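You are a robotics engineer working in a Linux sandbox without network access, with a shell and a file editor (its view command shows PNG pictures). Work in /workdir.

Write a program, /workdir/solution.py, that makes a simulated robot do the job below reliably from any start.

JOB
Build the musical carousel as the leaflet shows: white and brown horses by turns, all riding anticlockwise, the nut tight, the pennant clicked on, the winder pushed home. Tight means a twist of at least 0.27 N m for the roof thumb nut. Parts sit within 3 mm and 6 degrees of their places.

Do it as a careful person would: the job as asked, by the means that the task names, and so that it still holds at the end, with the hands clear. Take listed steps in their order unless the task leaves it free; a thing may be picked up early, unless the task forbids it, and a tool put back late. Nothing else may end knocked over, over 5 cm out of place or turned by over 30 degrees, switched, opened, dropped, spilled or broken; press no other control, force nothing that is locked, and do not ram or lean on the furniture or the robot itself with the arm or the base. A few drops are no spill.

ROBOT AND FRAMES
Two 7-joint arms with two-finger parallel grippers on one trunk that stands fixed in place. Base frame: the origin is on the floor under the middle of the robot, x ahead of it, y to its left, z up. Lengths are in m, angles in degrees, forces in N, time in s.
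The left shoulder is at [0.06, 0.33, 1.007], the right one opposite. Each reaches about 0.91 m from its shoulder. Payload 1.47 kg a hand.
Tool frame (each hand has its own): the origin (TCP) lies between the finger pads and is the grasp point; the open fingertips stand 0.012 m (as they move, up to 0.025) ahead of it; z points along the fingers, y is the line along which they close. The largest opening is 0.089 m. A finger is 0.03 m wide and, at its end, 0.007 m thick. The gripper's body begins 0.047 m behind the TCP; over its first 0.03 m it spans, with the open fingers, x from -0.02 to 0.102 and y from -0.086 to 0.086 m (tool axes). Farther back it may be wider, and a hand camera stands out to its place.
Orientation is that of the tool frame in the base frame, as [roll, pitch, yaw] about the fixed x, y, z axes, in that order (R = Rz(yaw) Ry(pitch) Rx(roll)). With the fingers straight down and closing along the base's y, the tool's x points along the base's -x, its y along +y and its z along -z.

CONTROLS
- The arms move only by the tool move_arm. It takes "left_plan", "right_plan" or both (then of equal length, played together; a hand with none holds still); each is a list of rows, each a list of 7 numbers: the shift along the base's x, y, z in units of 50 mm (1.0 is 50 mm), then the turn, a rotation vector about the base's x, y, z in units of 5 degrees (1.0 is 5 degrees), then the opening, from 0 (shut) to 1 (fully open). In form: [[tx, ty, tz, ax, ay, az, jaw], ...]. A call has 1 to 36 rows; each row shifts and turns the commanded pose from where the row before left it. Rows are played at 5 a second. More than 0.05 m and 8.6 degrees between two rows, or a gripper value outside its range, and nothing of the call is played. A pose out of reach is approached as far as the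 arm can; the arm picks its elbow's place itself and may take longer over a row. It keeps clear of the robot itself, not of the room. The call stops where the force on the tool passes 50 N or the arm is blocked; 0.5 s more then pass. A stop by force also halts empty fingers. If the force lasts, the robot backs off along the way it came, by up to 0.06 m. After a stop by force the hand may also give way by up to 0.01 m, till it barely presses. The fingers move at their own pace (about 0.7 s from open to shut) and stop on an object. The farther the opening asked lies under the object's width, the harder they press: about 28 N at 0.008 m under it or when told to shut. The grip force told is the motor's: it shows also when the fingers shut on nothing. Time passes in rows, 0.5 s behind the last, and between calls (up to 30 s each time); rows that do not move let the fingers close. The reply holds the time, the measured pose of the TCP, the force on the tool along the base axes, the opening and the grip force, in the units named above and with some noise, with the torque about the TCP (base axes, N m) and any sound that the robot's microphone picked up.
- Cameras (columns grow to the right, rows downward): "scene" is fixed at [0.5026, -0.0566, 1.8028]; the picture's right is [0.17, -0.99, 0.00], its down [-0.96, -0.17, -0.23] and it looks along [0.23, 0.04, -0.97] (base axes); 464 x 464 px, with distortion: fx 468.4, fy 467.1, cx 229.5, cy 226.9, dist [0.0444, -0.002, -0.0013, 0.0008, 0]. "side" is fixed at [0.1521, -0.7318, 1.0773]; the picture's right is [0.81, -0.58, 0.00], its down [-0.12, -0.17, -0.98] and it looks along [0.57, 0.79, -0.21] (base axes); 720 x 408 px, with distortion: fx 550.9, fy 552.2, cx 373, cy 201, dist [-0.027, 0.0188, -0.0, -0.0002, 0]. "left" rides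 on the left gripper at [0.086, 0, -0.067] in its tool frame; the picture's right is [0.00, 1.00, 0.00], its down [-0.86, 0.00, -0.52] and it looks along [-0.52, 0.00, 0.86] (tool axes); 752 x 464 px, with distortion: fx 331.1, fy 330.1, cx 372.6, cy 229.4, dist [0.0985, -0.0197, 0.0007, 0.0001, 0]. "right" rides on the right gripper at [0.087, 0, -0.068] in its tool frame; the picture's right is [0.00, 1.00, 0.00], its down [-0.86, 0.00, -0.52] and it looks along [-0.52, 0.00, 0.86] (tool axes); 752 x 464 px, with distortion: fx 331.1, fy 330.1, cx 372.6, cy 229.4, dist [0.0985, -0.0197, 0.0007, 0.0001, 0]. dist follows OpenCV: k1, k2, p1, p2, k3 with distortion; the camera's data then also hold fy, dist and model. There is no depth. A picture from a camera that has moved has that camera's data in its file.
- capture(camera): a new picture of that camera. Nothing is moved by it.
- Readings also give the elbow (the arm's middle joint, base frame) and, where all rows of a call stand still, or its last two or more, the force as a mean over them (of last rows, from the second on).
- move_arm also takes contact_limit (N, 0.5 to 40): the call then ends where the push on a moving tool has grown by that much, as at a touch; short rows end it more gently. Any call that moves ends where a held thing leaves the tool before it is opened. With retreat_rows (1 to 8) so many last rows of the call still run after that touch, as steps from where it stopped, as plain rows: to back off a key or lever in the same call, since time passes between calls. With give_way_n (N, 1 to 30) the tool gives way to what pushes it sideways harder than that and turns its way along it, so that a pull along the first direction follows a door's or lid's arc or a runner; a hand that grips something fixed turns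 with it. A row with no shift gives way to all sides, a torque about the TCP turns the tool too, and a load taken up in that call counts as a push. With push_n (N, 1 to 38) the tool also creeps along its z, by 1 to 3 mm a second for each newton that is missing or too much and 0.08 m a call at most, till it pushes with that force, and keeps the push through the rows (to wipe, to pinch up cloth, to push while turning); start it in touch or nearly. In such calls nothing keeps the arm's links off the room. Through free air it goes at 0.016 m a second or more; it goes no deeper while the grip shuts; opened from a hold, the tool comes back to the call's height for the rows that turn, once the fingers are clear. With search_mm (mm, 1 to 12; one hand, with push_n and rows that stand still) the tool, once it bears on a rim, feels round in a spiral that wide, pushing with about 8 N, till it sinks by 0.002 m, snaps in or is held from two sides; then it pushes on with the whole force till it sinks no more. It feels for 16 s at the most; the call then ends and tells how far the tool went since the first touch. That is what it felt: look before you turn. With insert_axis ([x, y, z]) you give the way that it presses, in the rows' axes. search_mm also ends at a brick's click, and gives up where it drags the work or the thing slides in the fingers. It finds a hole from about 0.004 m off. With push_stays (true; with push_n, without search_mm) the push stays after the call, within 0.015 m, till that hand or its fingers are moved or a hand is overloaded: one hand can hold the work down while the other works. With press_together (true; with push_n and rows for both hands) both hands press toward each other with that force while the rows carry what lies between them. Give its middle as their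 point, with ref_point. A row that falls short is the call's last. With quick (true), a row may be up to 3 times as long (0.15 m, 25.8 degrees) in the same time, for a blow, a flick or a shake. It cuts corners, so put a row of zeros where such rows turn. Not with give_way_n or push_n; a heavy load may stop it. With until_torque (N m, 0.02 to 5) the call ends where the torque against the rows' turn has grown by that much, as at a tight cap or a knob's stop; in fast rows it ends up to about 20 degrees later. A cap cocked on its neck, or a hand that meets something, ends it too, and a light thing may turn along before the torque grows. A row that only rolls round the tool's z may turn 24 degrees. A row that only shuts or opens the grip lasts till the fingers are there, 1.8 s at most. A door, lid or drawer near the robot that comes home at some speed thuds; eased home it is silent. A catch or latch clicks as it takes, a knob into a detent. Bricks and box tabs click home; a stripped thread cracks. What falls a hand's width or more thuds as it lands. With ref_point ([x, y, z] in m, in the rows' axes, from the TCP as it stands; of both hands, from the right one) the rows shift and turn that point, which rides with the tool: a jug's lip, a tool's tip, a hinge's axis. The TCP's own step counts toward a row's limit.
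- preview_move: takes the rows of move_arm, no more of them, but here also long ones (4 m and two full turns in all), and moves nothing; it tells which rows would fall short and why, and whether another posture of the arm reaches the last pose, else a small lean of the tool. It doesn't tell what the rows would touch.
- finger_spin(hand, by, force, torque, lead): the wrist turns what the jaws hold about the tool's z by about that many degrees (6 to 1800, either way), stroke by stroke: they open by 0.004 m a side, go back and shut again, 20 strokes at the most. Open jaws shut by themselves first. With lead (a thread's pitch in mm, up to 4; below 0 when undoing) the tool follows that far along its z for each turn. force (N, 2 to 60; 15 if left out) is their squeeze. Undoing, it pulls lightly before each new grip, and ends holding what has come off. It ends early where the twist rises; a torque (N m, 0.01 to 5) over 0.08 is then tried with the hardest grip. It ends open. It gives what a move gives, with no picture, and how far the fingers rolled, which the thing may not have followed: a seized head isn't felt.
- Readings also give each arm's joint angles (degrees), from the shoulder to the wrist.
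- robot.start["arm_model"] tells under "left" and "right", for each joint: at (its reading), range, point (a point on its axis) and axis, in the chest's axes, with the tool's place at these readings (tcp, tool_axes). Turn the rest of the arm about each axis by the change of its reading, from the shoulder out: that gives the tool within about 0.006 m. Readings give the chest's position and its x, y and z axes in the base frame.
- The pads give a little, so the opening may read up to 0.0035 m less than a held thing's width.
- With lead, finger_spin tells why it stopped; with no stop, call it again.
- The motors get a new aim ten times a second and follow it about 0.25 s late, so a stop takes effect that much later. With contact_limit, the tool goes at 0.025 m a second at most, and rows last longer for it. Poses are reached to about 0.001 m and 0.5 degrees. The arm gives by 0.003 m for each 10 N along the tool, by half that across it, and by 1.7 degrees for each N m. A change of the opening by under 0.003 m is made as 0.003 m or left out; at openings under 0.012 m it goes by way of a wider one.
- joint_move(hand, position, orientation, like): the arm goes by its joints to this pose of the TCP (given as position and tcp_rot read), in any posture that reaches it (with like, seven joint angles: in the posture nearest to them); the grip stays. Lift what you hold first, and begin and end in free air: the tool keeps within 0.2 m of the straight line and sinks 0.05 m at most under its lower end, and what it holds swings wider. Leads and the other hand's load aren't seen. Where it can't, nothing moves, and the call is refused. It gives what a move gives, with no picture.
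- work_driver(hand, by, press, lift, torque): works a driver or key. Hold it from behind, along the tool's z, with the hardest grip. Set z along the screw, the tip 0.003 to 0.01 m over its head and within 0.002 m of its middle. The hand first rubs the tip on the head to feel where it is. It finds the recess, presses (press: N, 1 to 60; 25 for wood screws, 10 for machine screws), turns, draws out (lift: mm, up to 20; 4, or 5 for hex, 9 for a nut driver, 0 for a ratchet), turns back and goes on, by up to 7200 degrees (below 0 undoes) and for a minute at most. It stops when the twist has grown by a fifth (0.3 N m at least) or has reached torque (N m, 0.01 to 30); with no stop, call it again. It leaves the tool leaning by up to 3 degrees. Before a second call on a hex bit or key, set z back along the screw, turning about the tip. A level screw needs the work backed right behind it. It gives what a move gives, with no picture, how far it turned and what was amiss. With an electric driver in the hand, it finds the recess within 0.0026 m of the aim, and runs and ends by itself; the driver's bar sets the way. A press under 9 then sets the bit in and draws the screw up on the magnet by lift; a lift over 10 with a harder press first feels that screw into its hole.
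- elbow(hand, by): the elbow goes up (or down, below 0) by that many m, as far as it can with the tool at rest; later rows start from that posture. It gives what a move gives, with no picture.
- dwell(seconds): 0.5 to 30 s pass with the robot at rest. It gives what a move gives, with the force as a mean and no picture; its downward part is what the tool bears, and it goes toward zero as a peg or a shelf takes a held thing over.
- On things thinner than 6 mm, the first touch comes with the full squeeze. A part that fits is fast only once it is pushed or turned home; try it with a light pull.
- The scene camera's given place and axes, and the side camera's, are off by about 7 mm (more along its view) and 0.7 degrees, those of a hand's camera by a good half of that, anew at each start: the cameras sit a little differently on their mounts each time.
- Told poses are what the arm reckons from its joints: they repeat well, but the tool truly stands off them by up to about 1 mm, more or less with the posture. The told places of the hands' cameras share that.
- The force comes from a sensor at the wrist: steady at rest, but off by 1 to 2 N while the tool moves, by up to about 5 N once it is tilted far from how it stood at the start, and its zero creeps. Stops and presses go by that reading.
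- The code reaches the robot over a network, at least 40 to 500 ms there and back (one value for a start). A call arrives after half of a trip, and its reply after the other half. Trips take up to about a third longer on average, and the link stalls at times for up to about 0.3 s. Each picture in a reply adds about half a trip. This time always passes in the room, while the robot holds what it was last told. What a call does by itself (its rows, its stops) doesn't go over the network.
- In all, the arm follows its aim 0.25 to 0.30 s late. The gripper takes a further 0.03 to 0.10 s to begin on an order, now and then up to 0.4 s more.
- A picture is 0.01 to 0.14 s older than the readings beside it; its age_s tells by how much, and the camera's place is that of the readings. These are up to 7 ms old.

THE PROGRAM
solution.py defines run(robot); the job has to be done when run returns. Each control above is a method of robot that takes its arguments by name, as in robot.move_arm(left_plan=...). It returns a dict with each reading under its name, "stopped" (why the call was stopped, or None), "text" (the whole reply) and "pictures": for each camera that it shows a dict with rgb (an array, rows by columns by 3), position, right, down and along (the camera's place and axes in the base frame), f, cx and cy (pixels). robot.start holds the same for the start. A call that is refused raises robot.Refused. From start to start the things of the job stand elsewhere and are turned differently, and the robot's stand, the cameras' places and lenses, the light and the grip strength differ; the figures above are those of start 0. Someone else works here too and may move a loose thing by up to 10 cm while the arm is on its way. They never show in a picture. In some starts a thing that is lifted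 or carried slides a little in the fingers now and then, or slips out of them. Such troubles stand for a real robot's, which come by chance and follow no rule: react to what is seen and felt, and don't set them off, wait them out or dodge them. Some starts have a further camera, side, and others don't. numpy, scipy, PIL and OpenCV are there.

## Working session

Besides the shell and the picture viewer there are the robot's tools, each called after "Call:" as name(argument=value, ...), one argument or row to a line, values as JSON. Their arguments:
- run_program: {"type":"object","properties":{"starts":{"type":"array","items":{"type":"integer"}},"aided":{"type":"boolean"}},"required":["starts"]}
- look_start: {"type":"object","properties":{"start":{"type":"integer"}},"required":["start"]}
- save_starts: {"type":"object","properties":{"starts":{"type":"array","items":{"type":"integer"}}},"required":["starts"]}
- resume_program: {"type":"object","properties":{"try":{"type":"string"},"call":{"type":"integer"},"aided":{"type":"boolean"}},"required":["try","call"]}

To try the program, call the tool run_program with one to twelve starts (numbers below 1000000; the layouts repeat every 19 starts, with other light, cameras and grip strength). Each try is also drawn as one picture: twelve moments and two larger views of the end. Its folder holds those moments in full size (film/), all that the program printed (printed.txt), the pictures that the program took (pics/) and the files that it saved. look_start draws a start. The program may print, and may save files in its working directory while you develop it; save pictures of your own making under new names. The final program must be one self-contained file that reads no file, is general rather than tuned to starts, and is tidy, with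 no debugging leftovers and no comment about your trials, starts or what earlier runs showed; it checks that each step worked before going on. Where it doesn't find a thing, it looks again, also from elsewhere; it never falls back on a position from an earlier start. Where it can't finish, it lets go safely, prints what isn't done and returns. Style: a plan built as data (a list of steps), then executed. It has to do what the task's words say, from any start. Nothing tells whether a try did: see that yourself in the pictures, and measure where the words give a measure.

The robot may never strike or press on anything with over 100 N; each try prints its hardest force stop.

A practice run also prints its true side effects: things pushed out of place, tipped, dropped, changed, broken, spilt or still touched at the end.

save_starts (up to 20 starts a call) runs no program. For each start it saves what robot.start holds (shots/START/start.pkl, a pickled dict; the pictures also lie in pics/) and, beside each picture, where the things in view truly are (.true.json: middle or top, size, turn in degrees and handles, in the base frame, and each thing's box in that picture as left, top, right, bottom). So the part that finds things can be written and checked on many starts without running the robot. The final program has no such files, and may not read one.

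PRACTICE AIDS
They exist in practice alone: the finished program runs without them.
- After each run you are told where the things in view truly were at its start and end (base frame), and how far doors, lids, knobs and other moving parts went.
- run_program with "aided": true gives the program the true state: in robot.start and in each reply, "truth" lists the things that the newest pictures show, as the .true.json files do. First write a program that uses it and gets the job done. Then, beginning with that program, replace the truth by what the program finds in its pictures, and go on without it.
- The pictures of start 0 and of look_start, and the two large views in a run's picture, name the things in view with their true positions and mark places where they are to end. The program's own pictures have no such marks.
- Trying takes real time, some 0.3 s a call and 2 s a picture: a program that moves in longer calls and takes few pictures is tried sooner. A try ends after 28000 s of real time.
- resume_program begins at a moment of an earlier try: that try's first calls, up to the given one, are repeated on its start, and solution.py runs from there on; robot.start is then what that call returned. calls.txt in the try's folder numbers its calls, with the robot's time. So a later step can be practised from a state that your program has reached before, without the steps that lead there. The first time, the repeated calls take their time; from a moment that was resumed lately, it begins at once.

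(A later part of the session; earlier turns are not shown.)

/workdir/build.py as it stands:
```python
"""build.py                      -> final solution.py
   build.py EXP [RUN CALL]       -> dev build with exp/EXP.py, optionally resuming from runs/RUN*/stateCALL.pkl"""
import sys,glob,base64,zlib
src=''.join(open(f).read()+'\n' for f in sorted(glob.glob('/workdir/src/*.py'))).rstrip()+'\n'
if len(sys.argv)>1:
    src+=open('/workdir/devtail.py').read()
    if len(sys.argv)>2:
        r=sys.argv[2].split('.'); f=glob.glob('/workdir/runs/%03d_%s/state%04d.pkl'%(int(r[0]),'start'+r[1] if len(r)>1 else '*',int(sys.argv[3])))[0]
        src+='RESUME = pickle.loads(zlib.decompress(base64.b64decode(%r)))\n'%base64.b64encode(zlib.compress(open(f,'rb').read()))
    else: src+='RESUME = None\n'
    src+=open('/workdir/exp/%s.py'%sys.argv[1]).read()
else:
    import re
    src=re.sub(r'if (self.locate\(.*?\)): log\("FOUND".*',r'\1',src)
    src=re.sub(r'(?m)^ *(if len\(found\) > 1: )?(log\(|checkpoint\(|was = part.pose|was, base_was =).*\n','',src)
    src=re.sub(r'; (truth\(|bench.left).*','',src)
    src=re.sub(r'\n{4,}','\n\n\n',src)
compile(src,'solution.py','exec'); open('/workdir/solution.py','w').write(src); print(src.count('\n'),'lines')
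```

Call:
run_program(
  starts=[148,149,150,151,152,153,154,155,156,157,158,159],
  aided=false,
)

```text
start 148: the program ran to its end; ended at 1434 s after 475 calls; force stops 0; side effects: mc horse0 on the floor; picture: runs/055_start148/film.png
truly, at the start (base frame, m): carousel drum middle [0.705, -0.013, 0.854], turned -92.0 degrees; music movement middle [0.585, 0.157, 0.762], turned -92.0 degrees; drum cover middle [0.783, 0.266, 0.756], turned -92.0 degrees; carousel platform middle [0.624, 0.274, 0.758], turned -92.0 degrees; white carousel horse middle [0.572, -0.145, 0.797], turned -92.0 degrees; brown carousel horse middle [0.57, -0.235, 0.797], turned -92.0 degrees; white carousel horse middle [0.567, -0.325, 0.797], turned -92.0 degrees; brown carousel horse middle [0.636, -0.192, 0.797], turned -92.0 degrees; mirror column middle [0.631, -0.294, 0.792], turned -92.0 degrees; carousel roof middle [0.757, -0.288, 0.769], turned -92.0 degrees; carousel winder middle [0.66, 0.154, 0.764], turned -92.0 degrees; roof thumb nut middle [0.578, 0.082, 0.761], turned -92.0 degrees; carousel pennant middle [0.574, -0.054, 0.768], turned -92.0 degrees; carousel project board middle [0.705, -0.012, 0.751], turned -92.0 degrees
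truly, at the end (base frame, m): carousel drum middle [0.705, -0.012, 0.854], turned -92.0 degrees; music movement middle [0.704, -0.04, 0.774], turned -92.0 degrees; drum cover middle [0.705, -0.01, 0.796], turned -92.0 degrees; carousel platform middle [0.705, -0.01, 0.813], turned -93.0 degrees; white carousel horse middle [0.698, 0.091, 0.006], turned -41.0 degrees; brown carousel horse middle [0.658, -0.008, 0.856], turned -93.0 degrees; white carousel horse middle [0.705, 0.035, 0.856], turned 178.0 degrees; brown carousel horse middle [0.751, -0.011, 0.856], turned 86.0 degrees; mirror column middle [0.631, -0.294, 0.792], turned -92.0 degrees; carousel roof middle [0.757, -0.288, 0.769], turned -92.0 degrees; carousel winder middle [0.703, -0.084, 0.773], turned -92.0 degrees; roof thumb nut middle [0.578, 0.082, 0.761], turned -92.0 degrees; carousel pennant middle [0.572, -0.054, 0.768], turned -105.0 degrees
Once more, since the first white horse sits 0.6 mm and 4.1 degrees off.
Once more, since the second white horse slipped out of the fingers.
Once more, since the second white horse isn't where it was.
Once more, since no hand can get at the second white horse as it lies.
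Once more, since no hand can get at the second white horse as it lies.
Once more, since no hand can get at the second white horse as it lies.
Once more, since no hand can get at the second white horse as it lies.
Stopped, since no hand can get at the second white horse as it lies.
Not done: mount the second white horse, straighten the first brown horse, straighten the second brown horse, straighten the first white horse, straighten the second white horse, set in the column, set in the roof, screw on the nut, tighten the nut, set in the pennant, click on the pennant, push home the winder, level the winder.

start 149: the program ran to its end; ended at 1345 s after 670 calls; force stops 0; side effects: none; picture: runs/055_start149/film.png
truly, at the start (base frame, m): carousel drum middle [0.714, 0.016, 0.854], turned -90.0 degrees; music movement middle [0.59, 0.183, 0.762], turned -90.0 degrees; drum cover middle [0.785, 0.297, 0.756], turned -90.0 degrees; carousel platform middle [0.625, 0.301, 0.758], turned -90.0 degrees; white carousel horse middle [0.586, -0.12, 0.797], turned -90.0 degrees; brown carousel horse middle [0.586, -0.21, 0.797], turned -90.0 degrees; white carousel horse middle [0.585, -0.3, 0.797], turned -90.0 degrees; brown carousel horse middle [0.65, -0.165, 0.797], turned -90.0 degrees; mirror column middle [0.649, -0.268, 0.792], turned -90.0 degrees; carousel roof middle [0.774, -0.258, 0.769], turned -90.0 degrees; carousel winder middle [0.665, 0.182, 0.764], turned -90.0 degrees; roof thumb nut middle [0.584, 0.108, 0.761], turned -90.0 degrees; carousel pennant middle [0.584, -0.029, 0.768], turned -90.0 degrees; carousel project board middle [0.714, 0.017, 0.751], turned -90.0 degrees
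truly, at the end (base frame, m): carousel drum middle [0.722, 0.019, 0.854], turned -96.0 degrees; music movement middle [0.719, -0.009, 0.774], turned -96.0 degrees; drum cover middle [0.722, 0.02, 0.796], turned -95.0 degrees; carousel platform middle [0.722, 0.02, 0.813], turned -96.0 degrees; white carousel horse middle [0.719, -0.025, 0.856], turned -8.0 degrees; brown carousel horse middle [0.675, 0.023, 0.856], turned -99.0 degrees; white carousel horse middle [0.725, 0.067, 0.856], turned 176.0 degrees; brown carousel horse middle [0.765, 0.017, 0.856], turned 84.0 degrees; mirror column middle [0.722, 0.02, 0.865], turned -96.0 degrees; carousel roof middle [0.722, 0.02, 0.928], turned -92.0 degrees; carousel winder middle [0.715, -0.053, 0.773], turned -96.0 degrees; roof thumb nut middle [0.722, 0.02, 0.961], turned -87.0 degrees; carousel pennant middle [0.721, 0.014, 0.985], turned -95.0 degrees
Once more, since the roof slipped out of the fingers.
The carousel is built.

start 150: the program ran to its end; ended at 1498 s after 718 calls; force stops 0; side effects: none; picture: runs/055_start150/film.png
truly, at the start (base frame, m): carousel drum middle [0.701, 0.003, 0.854], turned -92.0 degrees; music movement middle [0.58, 0.173, 0.762], turned -92.0 degrees; drum cover middle [0.778, 0.282, 0.756], turned -92.0 degrees; carousel platform middle [0.618, 0.29, 0.758], turned -92.0 degrees; white carousel horse middle [0.569, -0.129, 0.797], turned -92.0 degrees; brown carousel horse middle [0.566, -0.219, 0.797], turned -92.0 degrees; white carousel horse middle [0.564, -0.309, 0.797], turned -92.0 degrees; brown carousel horse middle [0.632, -0.176, 0.797], turned -92.0 degrees; mirror column middle [0.628, -0.279, 0.792], turned -92.0 degrees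; carousel roof middle [0.753, -0.272, 0.769], turned -92.0 degrees; carousel winder middle [0.655, 0.17, 0.764], turned -92.0 degrees; roof thumb nut middle [0.573, 0.098, 0.761], turned -92.0 degrees; carousel pennant middle [0.57, -0.039, 0.768], turned -92.0 degrees; carousel project board middle [0.701, 0.004, 0.751], turned -92.0 degrees
truly, at the end (base frame, m): carousel drum middle [0.704, 0.008, 0.854], turned -93.0 degrees; music movement middle [0.703, -0.02, 0.774], turned -93.0 degrees; drum cover middle [0.704, 0.009, 0.796], turned -94.0 degrees; carousel platform middle [0.704, 0.01, 0.813], turned -5.0 degrees; white carousel horse middle [0.702, -0.035, 0.856], turned -5.0 degrees; brown carousel horse middle [0.661, 0.012, 0.856], turned -93.0 degrees; white carousel horse middle [0.706, 0.056, 0.856], turned 177.0 degrees; brown carousel horse middle [0.749, 0.008, 0.856], turned 85.0 degrees; mirror column middle [0.704, 0.01, 0.865], turned -93.0 degrees; carousel roof middle [0.705, 0.01, 0.928], turned -94.0 degrees; carousel winder middle [0.7, -0.064, 0.773], turned -93.0 degrees; roof thumb nut middle [0.704, 0.01, 0.961], turned -84.0 degrees; carousel pennant middle [0.704, 0.003, 0.985], turned -95.0 degrees
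Once more, since the platform isn't where it was.
The carousel is built.

start 151: the program ran to its end; ended at 1567 s after 658 calls; force stops 0; side effects: none; picture: runs/055_start151/film.png
truly, at the start (base frame, m): carousel drum middle [0.704, 0.007, 0.854], turned -91.0 degrees; music movement middle [0.583, 0.176, 0.762], turned -91.0 degrees; drum cover middle [0.781, 0.287, 0.756], turned -91.0 degrees; carousel platform middle [0.621, 0.294, 0.758], turned -91.0 degrees; white carousel horse middle [0.573, -0.126, 0.797], turned -91.0 degrees; brown carousel horse middle [0.571, -0.216, 0.797], turned -91.0 degrees; white carousel horse middle [0.568, -0.306, 0.797], turned -91.0 degrees; brown carousel horse middle [0.636, -0.172, 0.797], turned -91.0 degrees; mirror column middle [0.633, -0.275, 0.792], turned -91.0 degrees; carousel roof middle [0.758, -0.268, 0.769], turned -91.0 degrees; carousel winder middle [0.658, 0.174, 0.764], turned -91.0 degrees; roof thumb nut middle [0.576, 0.102, 0.761], turned -91.0 degrees; carousel pennant middle [0.573, -0.035, 0.768], turned -91.0 degrees; carousel project board middle [0.704, 0.009, 0.751], turned -91.0 degrees
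truly, at the end (base frame, m): carousel drum middle [0.707, 0.012, 0.854], turned -93.0 degrees; music movement middle [0.705, -0.016, 0.774], turned -93.0 degrees; drum cover middle [0.707, 0.013, 0.796], turned -93.0 degrees; carousel platform middle [0.707, 0.014, 0.813], turned -94.0 degrees; white carousel horse middle [0.706, -0.031, 0.856], turned -4.0 degrees; brown carousel horse middle [0.663, 0.015, 0.856], turned -95.0 degrees; white carousel horse middle [0.709, 0.06, 0.856], turned 177.0 degrees; brown carousel horse middle [0.751, 0.013, 0.856], turned 87.0 degrees; mirror column middle [0.707, 0.014, 0.865], turned -93.0 degrees; carousel roof middle [0.707, 0.014, 0.928], turned -93.0 degrees; carousel winder middle [0.704, -0.06, 0.773], turned -93.0 degrees; roof thumb nut middle [0.707, 0.014, 0.961], turned -83.0 degrees; carousel pennant middle [0.707, 0.007, 0.985], turned -94.0 degrees
The carousel is built.

start 152: the program ran to its end; ended at 1341 s after 614 calls; force stops 0; side effects: none; picture: runs/055_start152/film.png
truly, at the start (base frame, m): carousel drum middle [0.704, -0.012, 0.854], turned -91.0 degrees; music movement middle [0.582, 0.157, 0.762], turned -91.0 degrees; drum cover middle [0.779, 0.268, 0.756], turned -91.0 degrees; carousel platform middle [0.62, 0.274, 0.758], turned -91.0 degrees; white carousel horse middle [0.573, -0.146, 0.797], turned -91.0 degrees; brown carousel horse middle [0.572, -0.236, 0.797], turned -91.0 degrees; white carousel horse middle [0.57, -0.326, 0.797], turned -91.0 degrees; brown carousel horse middle [0.637, -0.192, 0.797], turned -91.0 degrees; mirror column middle [0.634, -0.295, 0.792], turned -91.0 degrees; carousel roof middle [0.759, -0.287, 0.769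], turned -91.0 degrees; carousel winder middle [0.657, 0.155, 0.764], turned -91.0 degrees; roof thumb nut middle [0.576, 0.082, 0.761], turned -91.0 degrees; carousel pennant middle [0.573, -0.055, 0.768], turned -91.0 degrees
truly, at the end (base frame, m): carousel drum middle [0.707, -0.01, 0.854], turned -93.0 degrees; music movement middle [0.706, -0.037, 0.774], turned -93.0 degrees; drum cover middle [0.707, -0.008, 0.796], turned -93.0 degrees; carousel platform middle [0.707, -0.008, 0.813], turned -95.0 degrees; white carousel horse middle [0.705, -0.052, 0.856], turned -6.0 degrees; brown carousel horse middle [0.754, -0.011, 0.856], turned 84.0 degrees; white carousel horse middle [0.709, 0.036, 0.856], turned 177.0 degrees; brown carousel horse middle [0.66, -0.005, 0.856], turned -95.0 degrees; mirror column middle [0.707, -0.008, 0.865], turned -92.0 degrees; carousel roof middle [0.707, -0.008, 0.928], turned -94.0 degrees; carousel winder middle [0.703, -0.082, 0.773], turned -93.0 degrees; roof thumb nut middle [0.707, -0.008, 0.961], turned -80.0 degrees; carousel pennant middle [0.706, -0.015, 0.985], turned -94.0 degrees
The carousel is built.

start 153: the program ran to its end; ended at 2279 s after 709 calls; force stops 0; side effects: none; picture: runs/055_start153/film.png
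truly, at the start (base frame, m): carousel drum middle [0.707, 0.003, 0.854], turned -90.0 degrees; music movement middle [0.582, 0.17, 0.762], turned -90.0 degrees; drum cover middle [0.777, 0.284, 0.756], turned -90.0 degrees; carousel platform middle [0.617, 0.288, 0.758], turned -90.0 degrees; white carousel horse middle [0.578, -0.133, 0.797], turned -90.0 degrees; brown carousel horse middle [0.578, -0.223, 0.797], turned -90.0 degrees; white carousel horse middle [0.578, -0.313, 0.797], turned -90.0 degrees; brown carousel horse middle [0.643, -0.178, 0.797], turned -90.0 degrees; mirror column middle [0.641, -0.281, 0.792], turned -90.0 degrees; carousel roof middle [0.766, -0.271, 0.769], turned -90.0 degrees; carousel winder middle [0.657, 0.169, 0.764], turned -90.0 degrees; roof thumb nut middle [0.577, 0.095, 0.761], turned -90.0 degrees; carousel pennant middle [0.577, -0.042, 0.768], turned -90.0 degrees
truly, at the end (base frame, m): carousel drum middle [0.707, 0.005, 0.854], turned -90.0 degrees; music movement middle [0.707, -0.023, 0.774], turned -91.0 degrees; drum cover middle [0.707, 0.007, 0.796], turned -91.0 degrees; carousel platform middle [0.707, 0.007, 0.813], turned -91.0 degrees; white carousel horse middle [0.709, -0.038, 0.856], turned -2.0 degrees; brown carousel horse middle [0.664, 0.007, 0.856], turned -90.0 degrees; white carousel horse middle [0.706, 0.052, 0.856], turned 179.0 degrees; brown carousel horse middle [0.754, 0.007, 0.856], turned 87.0 degrees; mirror column middle [0.692, -0.191, 0.762], turned -9.0 degrees; carousel roof middle [0.767, -0.271, 0.769], turned -90.0 degrees; carousel winder middle [0.706, -0.067, 0.773], turned -90.0 degrees; roof thumb nut middle [0.577, 0.095, 0.761], turned -90.0 degrees; carousel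 pennant middle [0.577, -0.042, 0.768], turned -90.0 degrees
Once more, since the column slipped out of the fingers.
Once more, since the column is not to be found.
Once more, since the column is not to be found.
Once more, since the column is not to be found.
Once more, since the column is not to be found.
Once more, since the column is not to be found.
Stopped, since the column is not to be found.
Not done: set in the column, set in the roof, screw on the nut, tighten the nut, set in the pennant, click on the pennant, push home the winder, level the winder.

start 154: the program ran to its end; ended at 1297 s after 635 calls; force stops 0; side effects: none; picture: runs/055_start154/film.png
truly, at the start (base frame, m): carousel drum middle [0.704, 0.017, 0.854], turned -92.0 degrees; music movement middle [0.584, 0.188, 0.762], turned -92.0 degrees; drum cover middle [0.782, 0.297, 0.756], turned -92.0 degrees; carousel platform middle [0.622, 0.304, 0.758], turned -92.0 degrees; white carousel horse middle [0.571, -0.114, 0.797], turned -92.0 degrees; brown carousel horse middle [0.569, -0.204, 0.797], turned -92.0 degrees; white carousel horse middle [0.566, -0.294, 0.797], turned -92.0 degrees; brown carousel horse middle [0.635, -0.161, 0.797], turned -92.0 degrees; mirror column middle [0.63, -0.264, 0.792], turned -92.0 degrees; carousel roof middle [0.756, -0.258, 0.769], turned -92.0 degrees; carousel winder middle [0.659, 0.185, 0.764], turned -92.0 degrees; roof thumb nut middle [0.577, 0.113, 0.761], turned -92.0 degrees; carousel pennant middle [0.572, -0.024, 0.768], turned -92.0 degrees; carousel project board middle [0.704, 0.019, 0.751], turned -92.0 degrees
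truly, at the end (base frame, m): carousel drum middle [0.709, 0.02, 0.854], turned -95.0 degrees; music movement middle [0.706, -0.008, 0.774], turned -95.0 degrees; drum cover middle [0.709, 0.021, 0.796], turned -95.0 degrees; carousel platform middle [0.709, 0.021, 0.813], turned -97.0 degrees; white carousel horse middle [0.705, -0.025, 0.856], turned -7.0 degrees; brown carousel horse middle [0.754, 0.018, 0.856], turned 83.0 degrees; white carousel horse middle [0.713, 0.065, 0.856], turned 174.0 degrees; brown carousel horse middle [0.664, 0.025, 0.856], turned -99.0 degrees; mirror column middle [0.709, 0.021, 0.865], turned -94.0 degrees; carousel roof middle [0.709, 0.021, 0.928], turned -95.0 degrees; carousel winder middle [0.703, -0.052, 0.773], turned -95.0 degrees; roof thumb nut middle [0.709, 0.022, 0.961], turned -88.0 degrees; carousel pennant middle [0.708, 0.015, 0.985], turned -96.0 degrees
Once more, since the roof isn't where it was.
The carousel is built.

start 155: the program ran to its end; ended at 1561 s after 720 calls; force stops 0; side effects: none; picture: runs/055_start155/film.png
truly, at the start (base frame, m): carousel drum middle [0.71, -0.002, 0.854], turned -90.0 degrees; music movement middle [0.585, 0.165, 0.762], turned -90.0 degrees; drum cover middle [0.78, 0.28, 0.756], turned -90.0 degrees; carousel platform middle [0.62, 0.283, 0.758], turned -90.0 degrees; white carousel horse middle [0.581, -0.137, 0.797], turned -90.0 degrees; brown carousel horse middle [0.582, -0.227, 0.797], turned -90.0 degrees; white carousel horse middle [0.581, -0.317, 0.797], turned -90.0 degrees; brown carousel horse middle [0.646, -0.182, 0.797], turned -90.0 degrees; mirror column middle [0.645, -0.285, 0.792], turned -90.0 degrees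; carousel roof middle [0.77, -0.275, 0.769], turned -90.0 degrees; carousel winder middle [0.66, 0.165, 0.764], turned -90.0 degrees; roof thumb nut middle [0.58, 0.09, 0.761], turned -90.0 degrees; carousel pennant middle [0.58, -0.047, 0.768], turned -90.0 degrees; carousel project board middle [0.71, 0.0, 0.751], turned -90.0 degrees
truly, at the end (base frame, m): carousel drum middle [0.724, 0.005, 0.854], turned -101.0 degrees; music movement middle [0.719, -0.023, 0.774], turned -102.0 degrees; drum cover middle [0.724, 0.006, 0.796], turned -102.0 degrees; carousel platform middle [0.724, 0.006, 0.813], turned -103.0 degrees; white carousel horse middle [0.716, -0.037, 0.856], turned -14.0 degrees; brown carousel horse middle [0.679, 0.015, 0.856], turned -102.0 degrees; white carousel horse middle [0.732, 0.05, 0.856], turned 169.0 degrees; brown carousel horse middle [0.768, -0.002, 0.856], turned 79.0 degrees; mirror column middle [0.724, 0.007, 0.865], turned -100.0 degrees; carousel roof middle [0.724, 0.007, 0.928], turned -101.0 degrees; carousel winder middle [0.71, -0.065, 0.773], turned -101.0 degrees; roof thumb nut middle [0.724, 0.007, 0.961], turned -90.0 degrees; carousel pennant middle [0.723, 0.0, 0.985], turned -102.0 degrees
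Once more, since the first white horse sits 0.3 mm and 4.5 degrees off.
Once more, since the nut isn't to be seen in its place.
Once more, since the nut is not to be found.
The carousel is built.

start 156: the program ran to its end; ended at 1247 s after 633 calls; force stops 0; side effects: none; picture: runs/055_start156/film.png
truly, at the start (base frame, m): carousel drum middle [0.706, -0.018, 0.854], turned -91.0 degrees; music movement middle [0.585, 0.151, 0.762], turned -91.0 degrees; drum cover middle [0.782, 0.262, 0.756], turned -91.0 degrees; carousel platform middle [0.622, 0.269, 0.758], turned -91.0 degrees; white carousel horse middle [0.574, -0.151, 0.797], turned -91.0 degrees; brown carousel horse middle [0.572, -0.241, 0.797], turned -91.0 degrees; white carousel horse middle [0.57, -0.331, 0.797], turned -91.0 degrees; brown carousel horse middle [0.638, -0.197, 0.797], turned -91.0 degrees; mirror column middle [0.635, -0.3, 0.792], turned -91.0 degrees; carousel roof middle [0.76, -0.293, 0.769], turned -91.0 degrees; carousel winder middle [0.66, 0.149, 0.764], turned -91.0 degrees; roof thumb nut middle [0.578, 0.077, 0.761], turned -91.0 degrees; carousel pennant middle [0.575, -0.06, 0.768], turned -91.0 degrees
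truly, at the end (base frame, m): carousel drum middle [0.711, -0.013, 0.854], turned -95.0 degrees; music movement middle [0.709, -0.041, 0.774], turned -95.0 degrees; drum cover middle [0.711, -0.012, 0.796], turned -93.0 degrees; carousel platform middle [0.711, -0.011, 0.813], turned -96.0 degrees; white carousel horse middle [0.709, -0.056, 0.856], turned -7.0 degrees; brown carousel horse middle [0.666, -0.009, 0.856], turned -95.0 degrees; white carousel horse middle [0.714, 0.034, 0.856], turned 176.0 degrees; brown carousel horse middle [0.755, -0.014, 0.856], turned 86.0 degrees; mirror column middle [0.711, -0.012, 0.865], turned -94.0 degrees; carousel roof middle [0.711, -0.012, 0.928], turned -95.0 degrees; carousel winder middle [0.705, -0.085, 0.773], turned -95.0 degrees; roof thumb nut middle [0.711, -0.011, 0.961], turned -83.0 degrees; carousel pennant middle [0.71, -0.018, 0.985], turned -96.0 degrees
The carousel is built.

start 157: the program ran to its end; ended at 1355 s after 650 calls; force stops 0; side effects: none; picture: runs/055_start157/film.png
truly, at the start (base frame, m): carousel drum middle [0.71, -0.002, 0.854], turned -90.0 degrees; music movement middle [0.585, 0.165, 0.762], turned -90.0 degrees; drum cover middle [0.78, 0.28, 0.756], turned -90.0 degrees; carousel platform middle [0.62, 0.283, 0.758], turned -90.0 degrees; white carousel horse middle [0.581, -0.137, 0.797], turned -90.0 degrees; brown carousel horse middle [0.582, -0.227, 0.797], turned -90.0 degrees; white carousel horse middle [0.581, -0.317, 0.797], turned -90.0 degrees; brown carousel horse middle [0.646, -0.182, 0.797], turned -90.0 degrees; mirror column middle [0.645, -0.285, 0.792], turned -90.0 degrees; carousel roof middle [0.77, -0.275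, 0.769], turned -90.0 degrees; carousel winder middle [0.66, 0.165, 0.764], turned -90.0 degrees; roof thumb nut middle [0.58, 0.09, 0.761], turned -90.0 degrees; carousel pennant middle [0.58, -0.047, 0.768], turned -90.0 degrees
truly, at the end (base frame, m): carousel drum middle [0.712, 0.001, 0.854], turned -90.0 degrees; music movement middle [0.713, -0.027, 0.774], turned -90.0 degrees; drum cover middle [0.712, 0.002, 0.796], turned -90.0 degrees; carousel platform middle [0.713, 0.003, 0.813], turned -92.0 degrees; white carousel horse middle [0.713, -0.042, 0.856], turned -2.0 degrees; brown carousel horse middle [0.669, 0.003, 0.856], turned -93.0 degrees; white carousel horse middle [0.712, 0.048, 0.856], turned -180.0 degrees; brown carousel horse middle [0.759, 0.003, 0.856], turned 88.0 degrees; mirror column middle [0.713, 0.003, 0.865], turned -90.0 degrees; carousel roof middle [0.712, 0.003, 0.928], turned -90.0 degrees; carousel winder middle [0.713, -0.071, 0.773], turned -90.0 degrees; roof thumb nut middle [0.712, 0.003, 0.961], turned -83.0 degrees; carousel pennant middle [0.713, -0.004, 0.985], turned -89.0 degrees
The carousel is built.

start 158: the program ran to its end; ended at 1436 s after 650 calls; force stops 0; side effects: none; picture: runs/055_start158/film.png
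truly, at the start (base frame, m): carousel drum middle [0.71, -0.002, 0.854], turned -90.0 degrees; music movement middle [0.585, 0.165, 0.762], turned -90.0 degrees; drum cover middle [0.78, 0.28, 0.756], turned -90.0 degrees; carousel platform middle [0.62, 0.283, 0.758], turned -90.0 degrees; white carousel horse middle [0.581, -0.137, 0.797], turned -90.0 degrees; brown carousel horse middle [0.581, -0.227, 0.797], turned -90.0 degrees; white carousel horse middle [0.581, -0.317, 0.797], turned -90.0 degrees; brown carousel horse middle [0.646, -0.182, 0.797], turned -90.0 degrees; mirror column middle [0.645, -0.285, 0.792], turned -90.0 degrees; carousel roof middle [0.77, -0.275, 0.769], turned -90.0 degrees; carousel winder middle [0.66, 0.164, 0.764], turned -90.0 degrees; roof thumb nut middle [0.58, 0.09, 0.761], turned -90.0 degrees; carousel pennant middle [0.58, -0.047, 0.768], turned -90.0 degrees; carousel project board middle [0.71, 0.0, 0.751], turned -90.0 degrees
truly, at the end (base frame, m): carousel drum middle [0.711, -0.001, 0.854], turned -89.0 degrees; music movement middle [0.712, -0.029, 0.774], turned -89.0 degrees; drum cover middle [0.711, 0.0, 0.796], turned -89.0 degrees; carousel platform middle [0.711, 0.001, 0.813], turned -89.0 degrees; white carousel horse middle [0.715, -0.044, 0.856], turned -2.0 degrees; brown carousel horse middle [0.665, -0.002, 0.856], turned -87.0 degrees; white carousel horse middle [0.708, 0.046, 0.856], turned -176.0 degrees; brown carousel horse middle [0.756, 0.002, 0.856], turned 92.0 degrees; mirror column middle [0.712, 0.001, 0.865], turned -89.0 degrees; carousel roof middle [0.712, 0.0, 0.928], turned -89.0 degrees; carousel winder middle [0.713, -0.073, 0.773], turned -89.0 degrees; roof thumb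 nut middle [0.711, 0.001, 0.961], turned -75.0 degrees; carousel pennant middle [0.712, -0.006, 0.985], turned -88.0 degrees
Once more, since the first white horse sits 0.7 mm and 4.1 degrees off.
The carousel is built.

start 159: the program ran to its end; ended at 1413 s after 661 calls; force stops 0; side effects: none; picture: runs/055_start159/film.png
truly, at the start (base frame, m): carousel drum middle [0.71, -0.002, 0.854], turned -90.0 degrees; music movement middle [0.585, 0.165, 0.762], turned -90.0 degrees; drum cover middle [0.78, 0.28, 0.756], turned -90.0 degrees; carousel platform middle [0.62, 0.283, 0.758], turned -90.0 degrees; white carousel horse middle [0.581, -0.137, 0.797], turned -90.0 degrees; brown carousel horse middle [0.581, -0.227, 0.797], turned -90.0 degrees; white carousel horse middle [0.581, -0.317, 0.797], turned -90.0 degrees; brown carousel horse middle [0.646, -0.182, 0.797], turned -90.0 degrees; mirror column middle [0.645, -0.285, 0.792], turned -90.0 degrees; carousel roof middle [0.77, -0.275, 0.769], turned -90.0 degrees; carousel winder middle [0.66, 0.164, 0.764], turned -90.0 degrees; roof thumb nut middle [0.58, 0.09, 0.761], turned -90.0 degrees; carousel pennant middle [0.58, -0.047, 0.768], turned -90.0 degrees
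truly, at the end (base frame, m): carousel drum middle [0.719, 0.0, 0.854], turned -97.0 degrees; music movement middle [0.716, -0.028, 0.774], turned -97.0 degrees; drum cover middle [0.719, 0.002, 0.796], turned -98.0 degrees; carousel platform middle [0.719, 0.002, 0.813], turned -99.0 degrees; white carousel horse middle [0.714, -0.043, 0.856], turned -10.0 degrees; brown carousel horse middle [0.676, 0.007, 0.856], turned -99.0 degrees; white carousel horse middle [0.724, 0.046, 0.856], turned 172.0 degrees; brown carousel horse middle [0.765, -0.004, 0.856], turned 81.0 degrees; mirror column middle [0.719, 0.002, 0.865], turned -98.0 degrees; carousel roof middle [0.719, 0.002, 0.928], turned -98.0 degrees; carousel winder middle [0.709, -0.071, 0.773], turned -97.0 degrees; roof thumb nut middle [0.719, 0.002, 0.961], turned -87.0 degrees; carousel pennant middle [0.718, -0.005, 0.985], turned -96.0 degrees
Once more, since the first white horse sits 0.5 mm and 3.9 degrees off.
The carousel is built.
```

```bash
cd /workdir; ls runs/055_start153/pics | grep png | tail -22 | tr '\n' ' '; cat pics_pos.py sheet.py; sed -n 175,232p src/c_vision.py; sed -n 273,395p src/c_vision.py; grep -n "^COLUMN" -A4 src/b_kit.py
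```

```text
719_left.png 722_right.png 724_right.png 726_right.png 728_right.png 730_right.png 734_left.png 736_left.png 739_left.png 741_left.png 744_right.png 746_right.png 749_right.png 751_right.png 754_left.png 756_left.png 758_left.png 760_left.png 763_right.png 766_right.png 768_right.png 770_right.png """pics_pos.py RUN.START FROM TO: the calls of a try, with pictures (number, camera, place)."""
import sys,glob,json,re,numpy as np
r,s=sys.argv[1].split('.'); d=glob.glob('runs/%03d_start%s'%(int(r),s))[0]
calls=[l.split() for l in open(d+'/calls.txt')]
js=sorted(glob.glob(d+'/pics/*.json'),key=lambda f:int(f.split('/')[-1].split('_')[0])); js=[j for j in js if '/000_' not in j]
caps=[c for c in calls if c[-1]=='capture']
lo,hi=int(sys.argv[2]),int(sys.argv[3])
out=[]
for c in calls:
    n=int(c[0])
    if lo<=n<=hi:
        t=''
        if c[-1]=='capture':
            k=caps.index(c)
            if k<len(js):
                j=json.load(open(js[k])); t=js[k].split('/')[-1][:-5]+'(%.2f %.2f %.2f)'%tuple(j['position'])
        out.append('%s@%.0f%s'%(c[0],float(c[1]),' '+t if t else ''))
print(' | '.join(out))
import sys,glob
from PIL import Image
r,s=sys.argv[1].split('.'); d=glob.glob('runs/%03d_start%s'%(int(r),s))[0]
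ims=[Image.open(f'{d}/pics/{n}.png').convert('RGB') for n in sys.argv[3:]]
W,H=ims[0].size; S=Image.new('RGB',(W*2,H*((len(ims)+1)//2)))
for i,im in enumerate(ims): S.paste(im,((i%2)*W,(i//2)*H))
S.save(sys.argv[2])
        """How the outline's points move across their edges for each unit of change."""
        if outline.body.rides_on(self.thing):
            frame, sign = self.thing.pose @ self.about, 1
        elif self.thing is outline.view or self.thing is outline.view.camera:
            frame, sign = outline.view.pose @ self.about, -1
        else:
            return np.zeros((len(places), 6))
        axes = frame[:3, :3] @ turn(*np.degrees(-self.change[3:] * self.spread[3:]))[:3, :3]
        moment = np.cross(places - frame[:3, 3], gradient)
        return sign * np.c_[gradient @ axes, moment @ axes] * self.spread


def fit(views, bodies, frees, others=(), reaches=(8, 5, 3, 2), density=4.0):
    """Moves the free poses till the bodies' outlines lie on the pictures' edges."""
    outlines = []
    for reach in reaches:
        outlines = [outline_of(view, body, [*bodies, *others], density)
                    for view in views for body in bodies]
        outlines = [outline for outline in outlines if len(outline.points)]
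        for outline in outlines:
            match_edges(outline, reach)
        for tolerance in (0.7 * reach, 0.4 * reach, 0.25 * reach):
            matrix = np.eye(6 * len(frees))
            pull = -np.concatenate([free.change for free in frees])
            for outline in outlines:
                places = apply(outline.body.pose, outline.points)
                moved = outline.view.project(places[:, None] + 1e-5 * np.eye(3))
                moved -= outline.view.project(places)[:, None]
                gradient = (moved * outline.normals[:, None]).sum(axis=2) / 1e-5
                effect = np.hstack([free.effect(outline, places, gradient) for free in frees])
                misses = outline.misses()
                doubt = (0.5 ** 2 + (0.2 * MM * norm(gradient)) ** 2) * max(1, len(misses) / 25)
                weights = outline.weights / (1 + (misses / tolerance) ** 2) ** 2 / doubt
                matrix += effect.T @ (effect * weights[:, None])
                pull += effect.T @ (weights * misses)
            for free, step in zip(frees, np.linalg.solve(matrix, pull).reshape(-1, 6)):
                free.move(step)
    return outlines


def edge_marks(views, body, others):
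    """From 0 to 1 for each point of the body's outline: whether the pictures show it where it should be."""
    marks = [np.zeros(0)]
    for view in views:
        outline = outline_of(view, body, others, 2.5)
        if len(outline.points):
            match_edges(outline, 2)
            marks.append(np.minimum(outline.weights / 0.4, 1) / (1 + (outline.misses() / 1.3) ** 4))
    return np.concatenate(marks)


def agreement(views, body, others):
    """From 0 to 1: how surely the pictures show the body."""
    marks = edge_marks(views, body, others)
    return marks.sum() / (len(marks) + 3)


def has_gone(views, body, others, least=GONE):
def marks_of(body, lie, telling=False):
    """Points of each colour that show when the body lies so; those of the commonest colour first.

    Telling marks are those that show which way the body is turned.
    """
    richness, surface = 10 if telling else 1, apply(lie, body.surface)
    lying, turned = ([Body(body.name, body.solids, turn(z=yaw) @ lie)] for yaw in (0, 0.4 * body.period))
    random, points, colours = np.random.default_rng(0), [], []
    for eye in np.array([(0, 0, 1), (1, 0, 1), (0, 1, 1), (-1, 0, 1), (0, -1, 1)]):
        rays = unit(random.uniform(surface.min(axis=0), surface.max(axis=0), (400 * richness, 3)) - eye)
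        depth, colour, _ = cast(lying, eye, rays)
        plain = ~np.isin(colour, (ANY, MIRROR, HOLE))
        if telling:
            plain &= colour != cast(turned, eye, rays)[1]
        points.append(eye + rays[plain] * depth[plain, None])
        colours.append(colour[plain])
    points, colours = np.concatenate(points), np.concatenate(colours)
    counts = np.sqrt(richness * np.bincount(colours)).astype(int)
    chosen = np.concatenate([random.permutation(np.flatnonzero(colours == colour))[:counts[colour]]
                             for colour in np.argsort(-counts)])
    return points[chosen], colours[chosen]


class Search:
    """Looks for a body's colours in those parts of the pictures that the known bodies leave open."""

    def __init__(self, views, known):
        self.maps = []
        for view in views:
            pixels = np.indices(view.image.shape[1::-1]).T[::4, ::4]
            free = cast(known + view.fingers, view.eye, view.rays(pixels))[2] < 0
            free = cv2.erode(free.reshape(pixels.shape[:2]).astype(np.float32), None)
            self.maps.append((view, view.shades(view.image), free))

    def support(self, points, colours):
        """From 0 to 1, for each row of points: how well the pictures show them in these colours."""
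        total, seen = 0, 0.4 * len(colours)
        for view, shades, free in self.maps:
            pixels = view.project(points)
            shown = view.shows(pixels) * sample(free, pixels / 4)
            total += (likeness(sample(shades, pixels), colours) * shown).sum(axis=1)
            seen += shown.sum(axis=1)
        return total / seen

    def scan(self, points, colours, places, yaws):
        """The best support and its yaw for each place."""
        scores = np.array([self.support(places[:, None] + apply(turn(z=yaw), points), colours) for yaw in yaws])
        return scores.max(axis=0), yaws[scores.argmax(axis=0)]

    def guesses(self, body, lie, grid, yaws, count=3):
        """The best supported poses of the body, lying so at one of a grid of places."""
        points, colours = marks_of(body, lie)
        main = points[colours == colours[0]]
        anchor = main[norm(main - main.mean(axis=0)).argmin()]
        size = np.ptp(points[:, :2], axis=0).min()
        grid = grid[::1 + int(size / 0.08), ::1 + int(size / 0.08)].reshape(-1, 3)
        rough = np.concatenate([self.support(some[:, None] + anchor * UP, colours[:1])
                                for some in np.array_split(grid, 4)])
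        places = grid[np.argsort(-rough)[:min(int(300 + 6000 * size), 20 + (rough > 0.4 * rough.max()).sum())]]
        scores, turned = self.scan(points - anchor + anchor * UP, colours, places, yaws)
        for _ in range(count):
            best = scores.argmax()
            origin = places[best] - apply(turn(z=turned[best]), anchor - anchor * UP)
            scores[norm(places - places[best]) < max(size, 30 * MM)] = 0
            around = grid[np.argsort(norm(grid - origin))[:80]]
            fine, yaw = self.scan(points, colours, around, yaws if count > 1 else turned[best] + np.arange(-5, 6, 5))
            yield fine.max(), shift(*around[fine.argmax()]) @ turn(z=yaw[fine.argmax()]) @ lie

    def spots(self, body, grid, count=2):
        """The places of a grid over which most of the body's colours are to be seen."""
        size, amount = np.ptp(body.surface, axis=0).max() / norm(grid[0, 1, :2] - grid[0, 0, :2]), 0
        for colour in np.unique(marks_of(body, np.eye(4))[1]):
            shown = np.max([[self.support(row[:, None] + height * UP, [colour]) for row in grid]
                            for height in (0.005, 0.012, 0.02, 0.03)], axis=0)
            amount += np.sqrt(gaussian_filter(shown ** 3, size / 6))
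        for _ in range(count):
            best = np.unravel_index(amount.argmax(), amount.shape)
            amount[norm(grid - grid[best]) < 0.06] = 0
            yield grid[best]

    def likely_turns(self, body):
        """The body's pose, turned on the spot in the few ways that the pictures support best."""
        if not body.period:
            return [body.pose]
        place = shift(*body.pose[:3, 3])
        points, colours = marks_of(body, inv(place) @ body.pose, telling=True)
        turns = np.array([place @ turn(z=yaw) for yaw in range(0, body.period, 2)])
        support = self.support(np.array([apply(turned, points) for turned in turns]), colours)
        peaks = (support == maximum_filter1d(support, 21, mode="wrap")) & (support > 0.88 * support.max())
        return turns[peaks][np.argsort(-support[peaks])[:3]] @ inv(place) @ body.pose


def felt_patches(view):
    """The poses of patches of one colour that have the felt's size."""
    cell = 4 * MM
    y, x = np.meshgrid(np.arange(-0.9, 0.9, cell), np.arange(0, 1.3, cell))
    pixels = view.project(np.stack([x, y, np.full_like(x, FELT_HEIGHT)], axis=-1))
    tints = view.shades(cv2.blur(sample(view.image, pixels), (2, 2)))[..., 1:]
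    left = view.shows(pixels)
    for _ in range(8):
        values, counts = np.unique((tints[left] / 0.03).round(), axis=0, return_counts=True)
        same = view.shows(pixels) & (norm(tints - 0.03 * values[counts.argmax()]) < 0.09)
        left &= ~same
        solid = cv2.morphologyEx(same.astype(np.uint8), cv2.MORPH_OPEN, np.ones((3, 3)))
        labels = cv2.connectedComponents(solid)[1]
        if labels.any():
            patch = np.argwhere(labels == np.bincount(labels[labels > 0]).argmax())
            (row, column), sides, angle = cv2.minAreaRect(patch.astype(np.float32))
            if np.allclose(np.sort(sides) * cell, np.sort(FELT_SIZE), atol=0.035):
                yaw = wrap(angle + 90 * (sides[0] < sides[1]) + 90, 180) - 90
                yield shift(row * cell, column * cell - 0.9, FELT_HEIGHT) @ turn(z=yaw)


def learn_felt(views, things):
    """Takes the cameras' colour cast from the felt."""
    for camera in {view.camera for view in views}:
        shown = []
        for view in (view for view in views if view.camera is camera):
            rows, columns = np.indices(view.image.shape[:2])[:, ::6, ::6].reshape(2, -1)
            colours = cast(things + view.fingers, view.eye, view.rays(np.c_[columns, rows]))[1]
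            shown.append(view.image[rows, columns][colours == FELT])
        if sum(map(len, shown)) > 50:
            camera.felt = np.log(np.median(np.concatenate(shown), axis=0) + 4)
42:COLUMN = [Lathe([(0, 0.1, BRASS), (13, 0.1, BRASS), (13, 5.2, MIRROR), (12.3, 5.2, MIRROR),
43-                 (12.3, 80, BRASS), (13, 80, BRASS), (13, 85.2, SILVER), (12.2, 86.1, SILVER),
44-                 (3.9, 86.1, ANY), (0, 86.1)])]
45-ROOF = [Lathe([(0, 0.1, BRASS), (68.3, 0.1, BRASS), (68.3, 2.7, STRIPED), (68.3, 8, STRIPED),
46-               (11.8, 24.7, PINK), (11.8, 40, PINK), (3.2, 40, HOLE), (0, 40)])]
```

View /workdir/runs/055_start153/film.png

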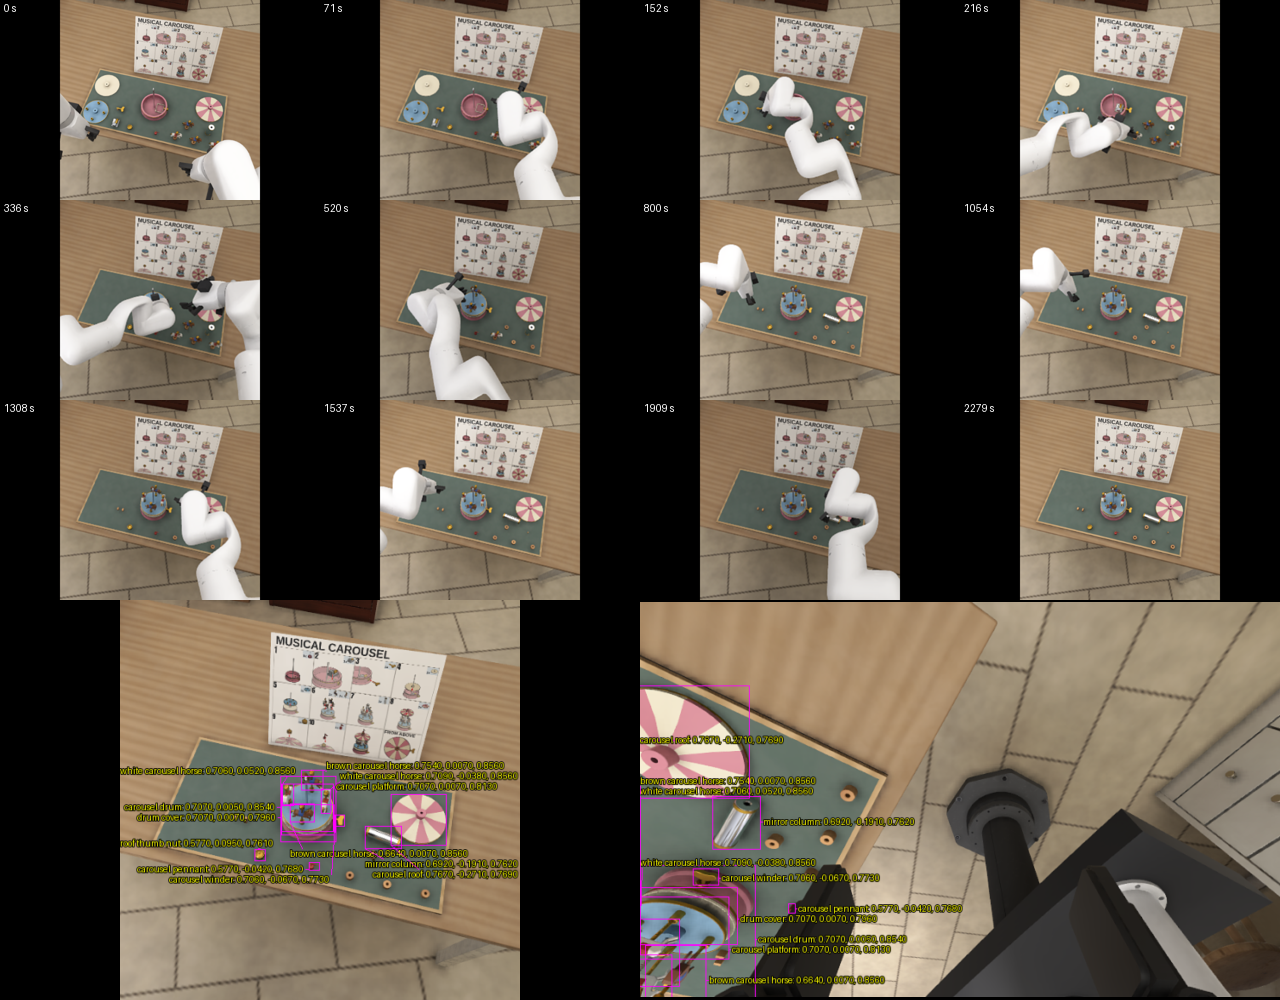

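```bash
cd /workdir && python build.py survey; sed -n 1,75p src/c_vision.py; cat t16.py
```

```text
2379 lines

# ---------------------------------------------------------------- seeing

# Mean and spread of log green, log red/green and log blue/green, relative to the felt's.
SHADES = {FELT: ((0, 0, 0), (0.3, 0.035, 0.035)), WOOD: ((0.3, 0.29, -0.21), (0.35, 0.05, 0.06)),
          PINK: ((-0.05, 0.57, 0.17), (0.45, 0.12, 0.05)), CREAM: ((0.6, 0.16, -0.01), (0.28, 0.05, 0.05)),
          BLUE: ((0.35, -0.12, 0.23), (0.35, 0.06, 0.05)), BRASS: ((-0.1, 0.34, -0.9), (0.5, 0.12, 0.2)),
          RED: ((-0.85, 1.05, -0.01), (0.45, 0.22, 0.08)), WHITE: ((0.45, 0.14, 0.04), (0.3, 0.04, 0.045)),
          BROWN: ((-0.4, 0.48, -0.26), (0.35, 0.09, 0.09)), NAVY: ((-0.45, -0.2, 0.55), (0.3, 0.15, 0.13)),
          STEEL: ((0.1, 0.19, 0.09), (0.45, 0.1, 0.04)), SILVER: ((0.6, 0.1, 0.09), (0.4, 0.06, 0.07)),
          HOLE: ((-1.3, 0.3, -0.4), (0.55, 0.5, 0.8))}
SHADE_TABLE = np.array([SHADES.get(colour, ((0, 0, 0), (9, 9, 9))) for colour in range(17)], np.float32)
GLARE = (0.6, 0.15, 0.02)
SEEN, FAINT, GONE = 0.45, 0.37, 0.3


def likeness(shades, colours):
    """From 0 to 1: how well the shades fit these colours."""
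    mean, spread = SHADE_TABLE[colours, 0], SHADE_TABLE[colours, 1]
    return 1 / (1 + ((((shades - mean) / spread) ** 2).sum(axis=-1) / 8) ** 3)


class Camera:
    """What has been learnt about a camera: how it sits on its mount, and its colour cast."""

    def __init__(self):
        self.mount = np.eye(4)
        self.felt = np.log([100.0, 110.0, 100.0])


class View:
    """A picture with the place that it was taken from."""

    def __init__(self, picture, camera, fingers=(), told=None):
        self.camera, self.fingers = camera, list(fingers)
        self.image = np.asarray(picture["rgb"], np.float32)[..., :3]
        self.focal = np.array([picture["f"], picture.get("fy", picture["f"])])
        self.middle = np.array([picture["cx"], picture["cy"]])
        self.dist = np.array(picture.get("dist", np.zeros(5)), float)
        if told is None:
            axes = np.array([picture["right"], picture["down"], picture["along"]]).T
            told = shift(*picture["position"])
            told[:3, :3] = Rotation.from_matrix(axes).as_matrix()
        self.told, self.jitter = told, np.eye(4)

    @property
    def pose(self):
        return self.told @ self.camera.mount @ self.jitter

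    @property
    def eye(self):
        return self.pose[:3, 3]

    def project(self, points):
        local = apply(inv(self.pose), points)
        depth = np.maximum(local[..., 2], 1e-4)
        x, y = np.clip(local[..., 0] / depth, -1.4, 1.4), np.clip(local[..., 1] / depth, -1.1, 1.1)
        k1, k2, p1, p2, k3 = self.dist
        rr = x * x + y * y
        scale = 1 + rr * (k1 + rr * (k2 + rr * k3))
        bent = np.stack([x * scale + 2 * p1 * x * y + p2 * (rr + 2 * x * x),
                         y * scale + p1 * (rr + 2 * y * y) + 2 * p2 * x * y], axis=-1)
        return bent * self.focal + self.middle

    def rays(self, pixels):
        flat = ((np.asarray(pixels, float) - self.middle) / self.focal).reshape(-1, 1, 2)
        straight = cv2.undistortPoints(flat, np.eye(3), self.dist)[:, 0]
        return unit(np.c_[straight, np.ones(len(straight))] @ self.pose[:3, :3].T)

    def shows(self, pixels, margin=3):
        size = np.array(self.image.shape[1::-1])
        return ((pixels >= margin) & (pixels < size - 1 - margin)).all(axis=-1)

    def shades(self, rgb):
        red, green, blue = np.moveaxis(np.log(rgb + 4) - self.camera.felt, -1, 0)
from t15 import *
import off
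for run in sys.argv[1:]:
    run,*only=run.split(':')
    b,vs,T=dropped(run)
    if run=='33.5':
        b=load_view(run,61).bench; vs=[load_view(run,n,b) for n in view_numbers(run)[-10:]]; b.parts['movement'].parent=None; b.parts['movement'].pose=None
    for n,p in b.parts.items():
        if p.pose is None and (not only or only[0] in n):
            t=time.time(); ok=b.locate(p,vs,b.lying)
            if not ok: print('   ',run,n,'NONE'); continue
            c=apply(p.pose,(p.surface.min(0)+p.surface.max(0))/2); x=min([x for x in T if x['name'].endswith(n.split()[-1])],key=lambda x:norm(c-x['centre']))
            print('   ',run,n,'%.0fs'%(time.time()-t),p.fallen,'off',((c-x['centre'])*1000).round(1),'tilt %.0f/%d'%(tilt_of(p.pose),x['tilt']),'yaw %.0f/%d'%(np.degrees(np.arctan2(p.pose[1,0],p.pose[0,0])),x['yaw']),'low %.1f'%(apply(p.pose,p.surface)[:,2].min()*1000-749),flush=True)
    if not only: pickle.dump({n:(p.pose,p.fallen) for n,p in b.parts.items()},open('v/dr%s.pkl'%run,'wb'))
```

Call:
resume_program(
  try="055_start153",
  call=1,
  aided=false,
)

```text
start 153: the program ran to its end; ended at 77 s after 25 calls; force stops 0; side effects: none; picture: runs/056_start153/film.png
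truly, at the start (base frame, m): carousel drum middle [0.707, 0.003, 0.854], turned -90.0 degrees; music movement middle [0.582, 0.17, 0.762], turned -90.0 degrees; drum cover middle [0.777, 0.284, 0.756], turned -90.0 degrees; carousel platform middle [0.617, 0.288, 0.758], turned -90.0 degrees; white carousel horse middle [0.578, -0.133, 0.797], turned -90.0 degrees; brown carousel horse middle [0.578, -0.223, 0.797], turned -90.0 degrees; white carousel horse middle [0.578, -0.313, 0.797], turned -90.0 degrees; brown carousel horse middle [0.643, -0.178, 0.797], turned -90.0 degrees; mirror column middle [0.641, -0.281, 0.792], turned -90.0 degrees; carousel roof middle [0.766, -0.271, 0.769], turned -90.0 degrees; carousel winder middle [0.657, 0.169, 0.764], turned -90.0 degrees; roof thumb nut middle [0.577, 0.095, 0.761], turned -90.0 degrees; carousel pennant middle [0.577, -0.042, 0.768], turned -90.0 degrees
truly, at the end (base frame, m): carousel drum middle [0.707, 0.003, 0.854], turned -90.0 degrees; music movement middle [0.582, 0.17, 0.762], turned -90.0 degrees; drum cover middle [0.777, 0.284, 0.756], turned -90.0 degrees; carousel platform middle [0.617, 0.288, 0.758], turned -90.0 degrees; white carousel horse middle [0.578, -0.133, 0.797], turned -90.0 degrees; brown carousel horse middle [0.578, -0.223, 0.797], turned -90.0 degrees; white carousel horse middle [0.578, -0.313, 0.797], turned -90.0 degrees; brown carousel horse middle [0.643, -0.178, 0.797], turned -90.0 degrees; mirror column middle [0.641, -0.281, 0.792], turned -90.0 degrees; carousel roof middle [0.766, -0.271, 0.769], turned -90.0 degrees; carousel winder middle [0.657, 0.169, 0.764], turned -90.0 degrees; roof thumb nut middle [0.577, 0.095, 0.761], turned -90.0 degrees;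 carousel pennant middle [0.577, -0.042, 0.768], turned -90.0 degrees
```

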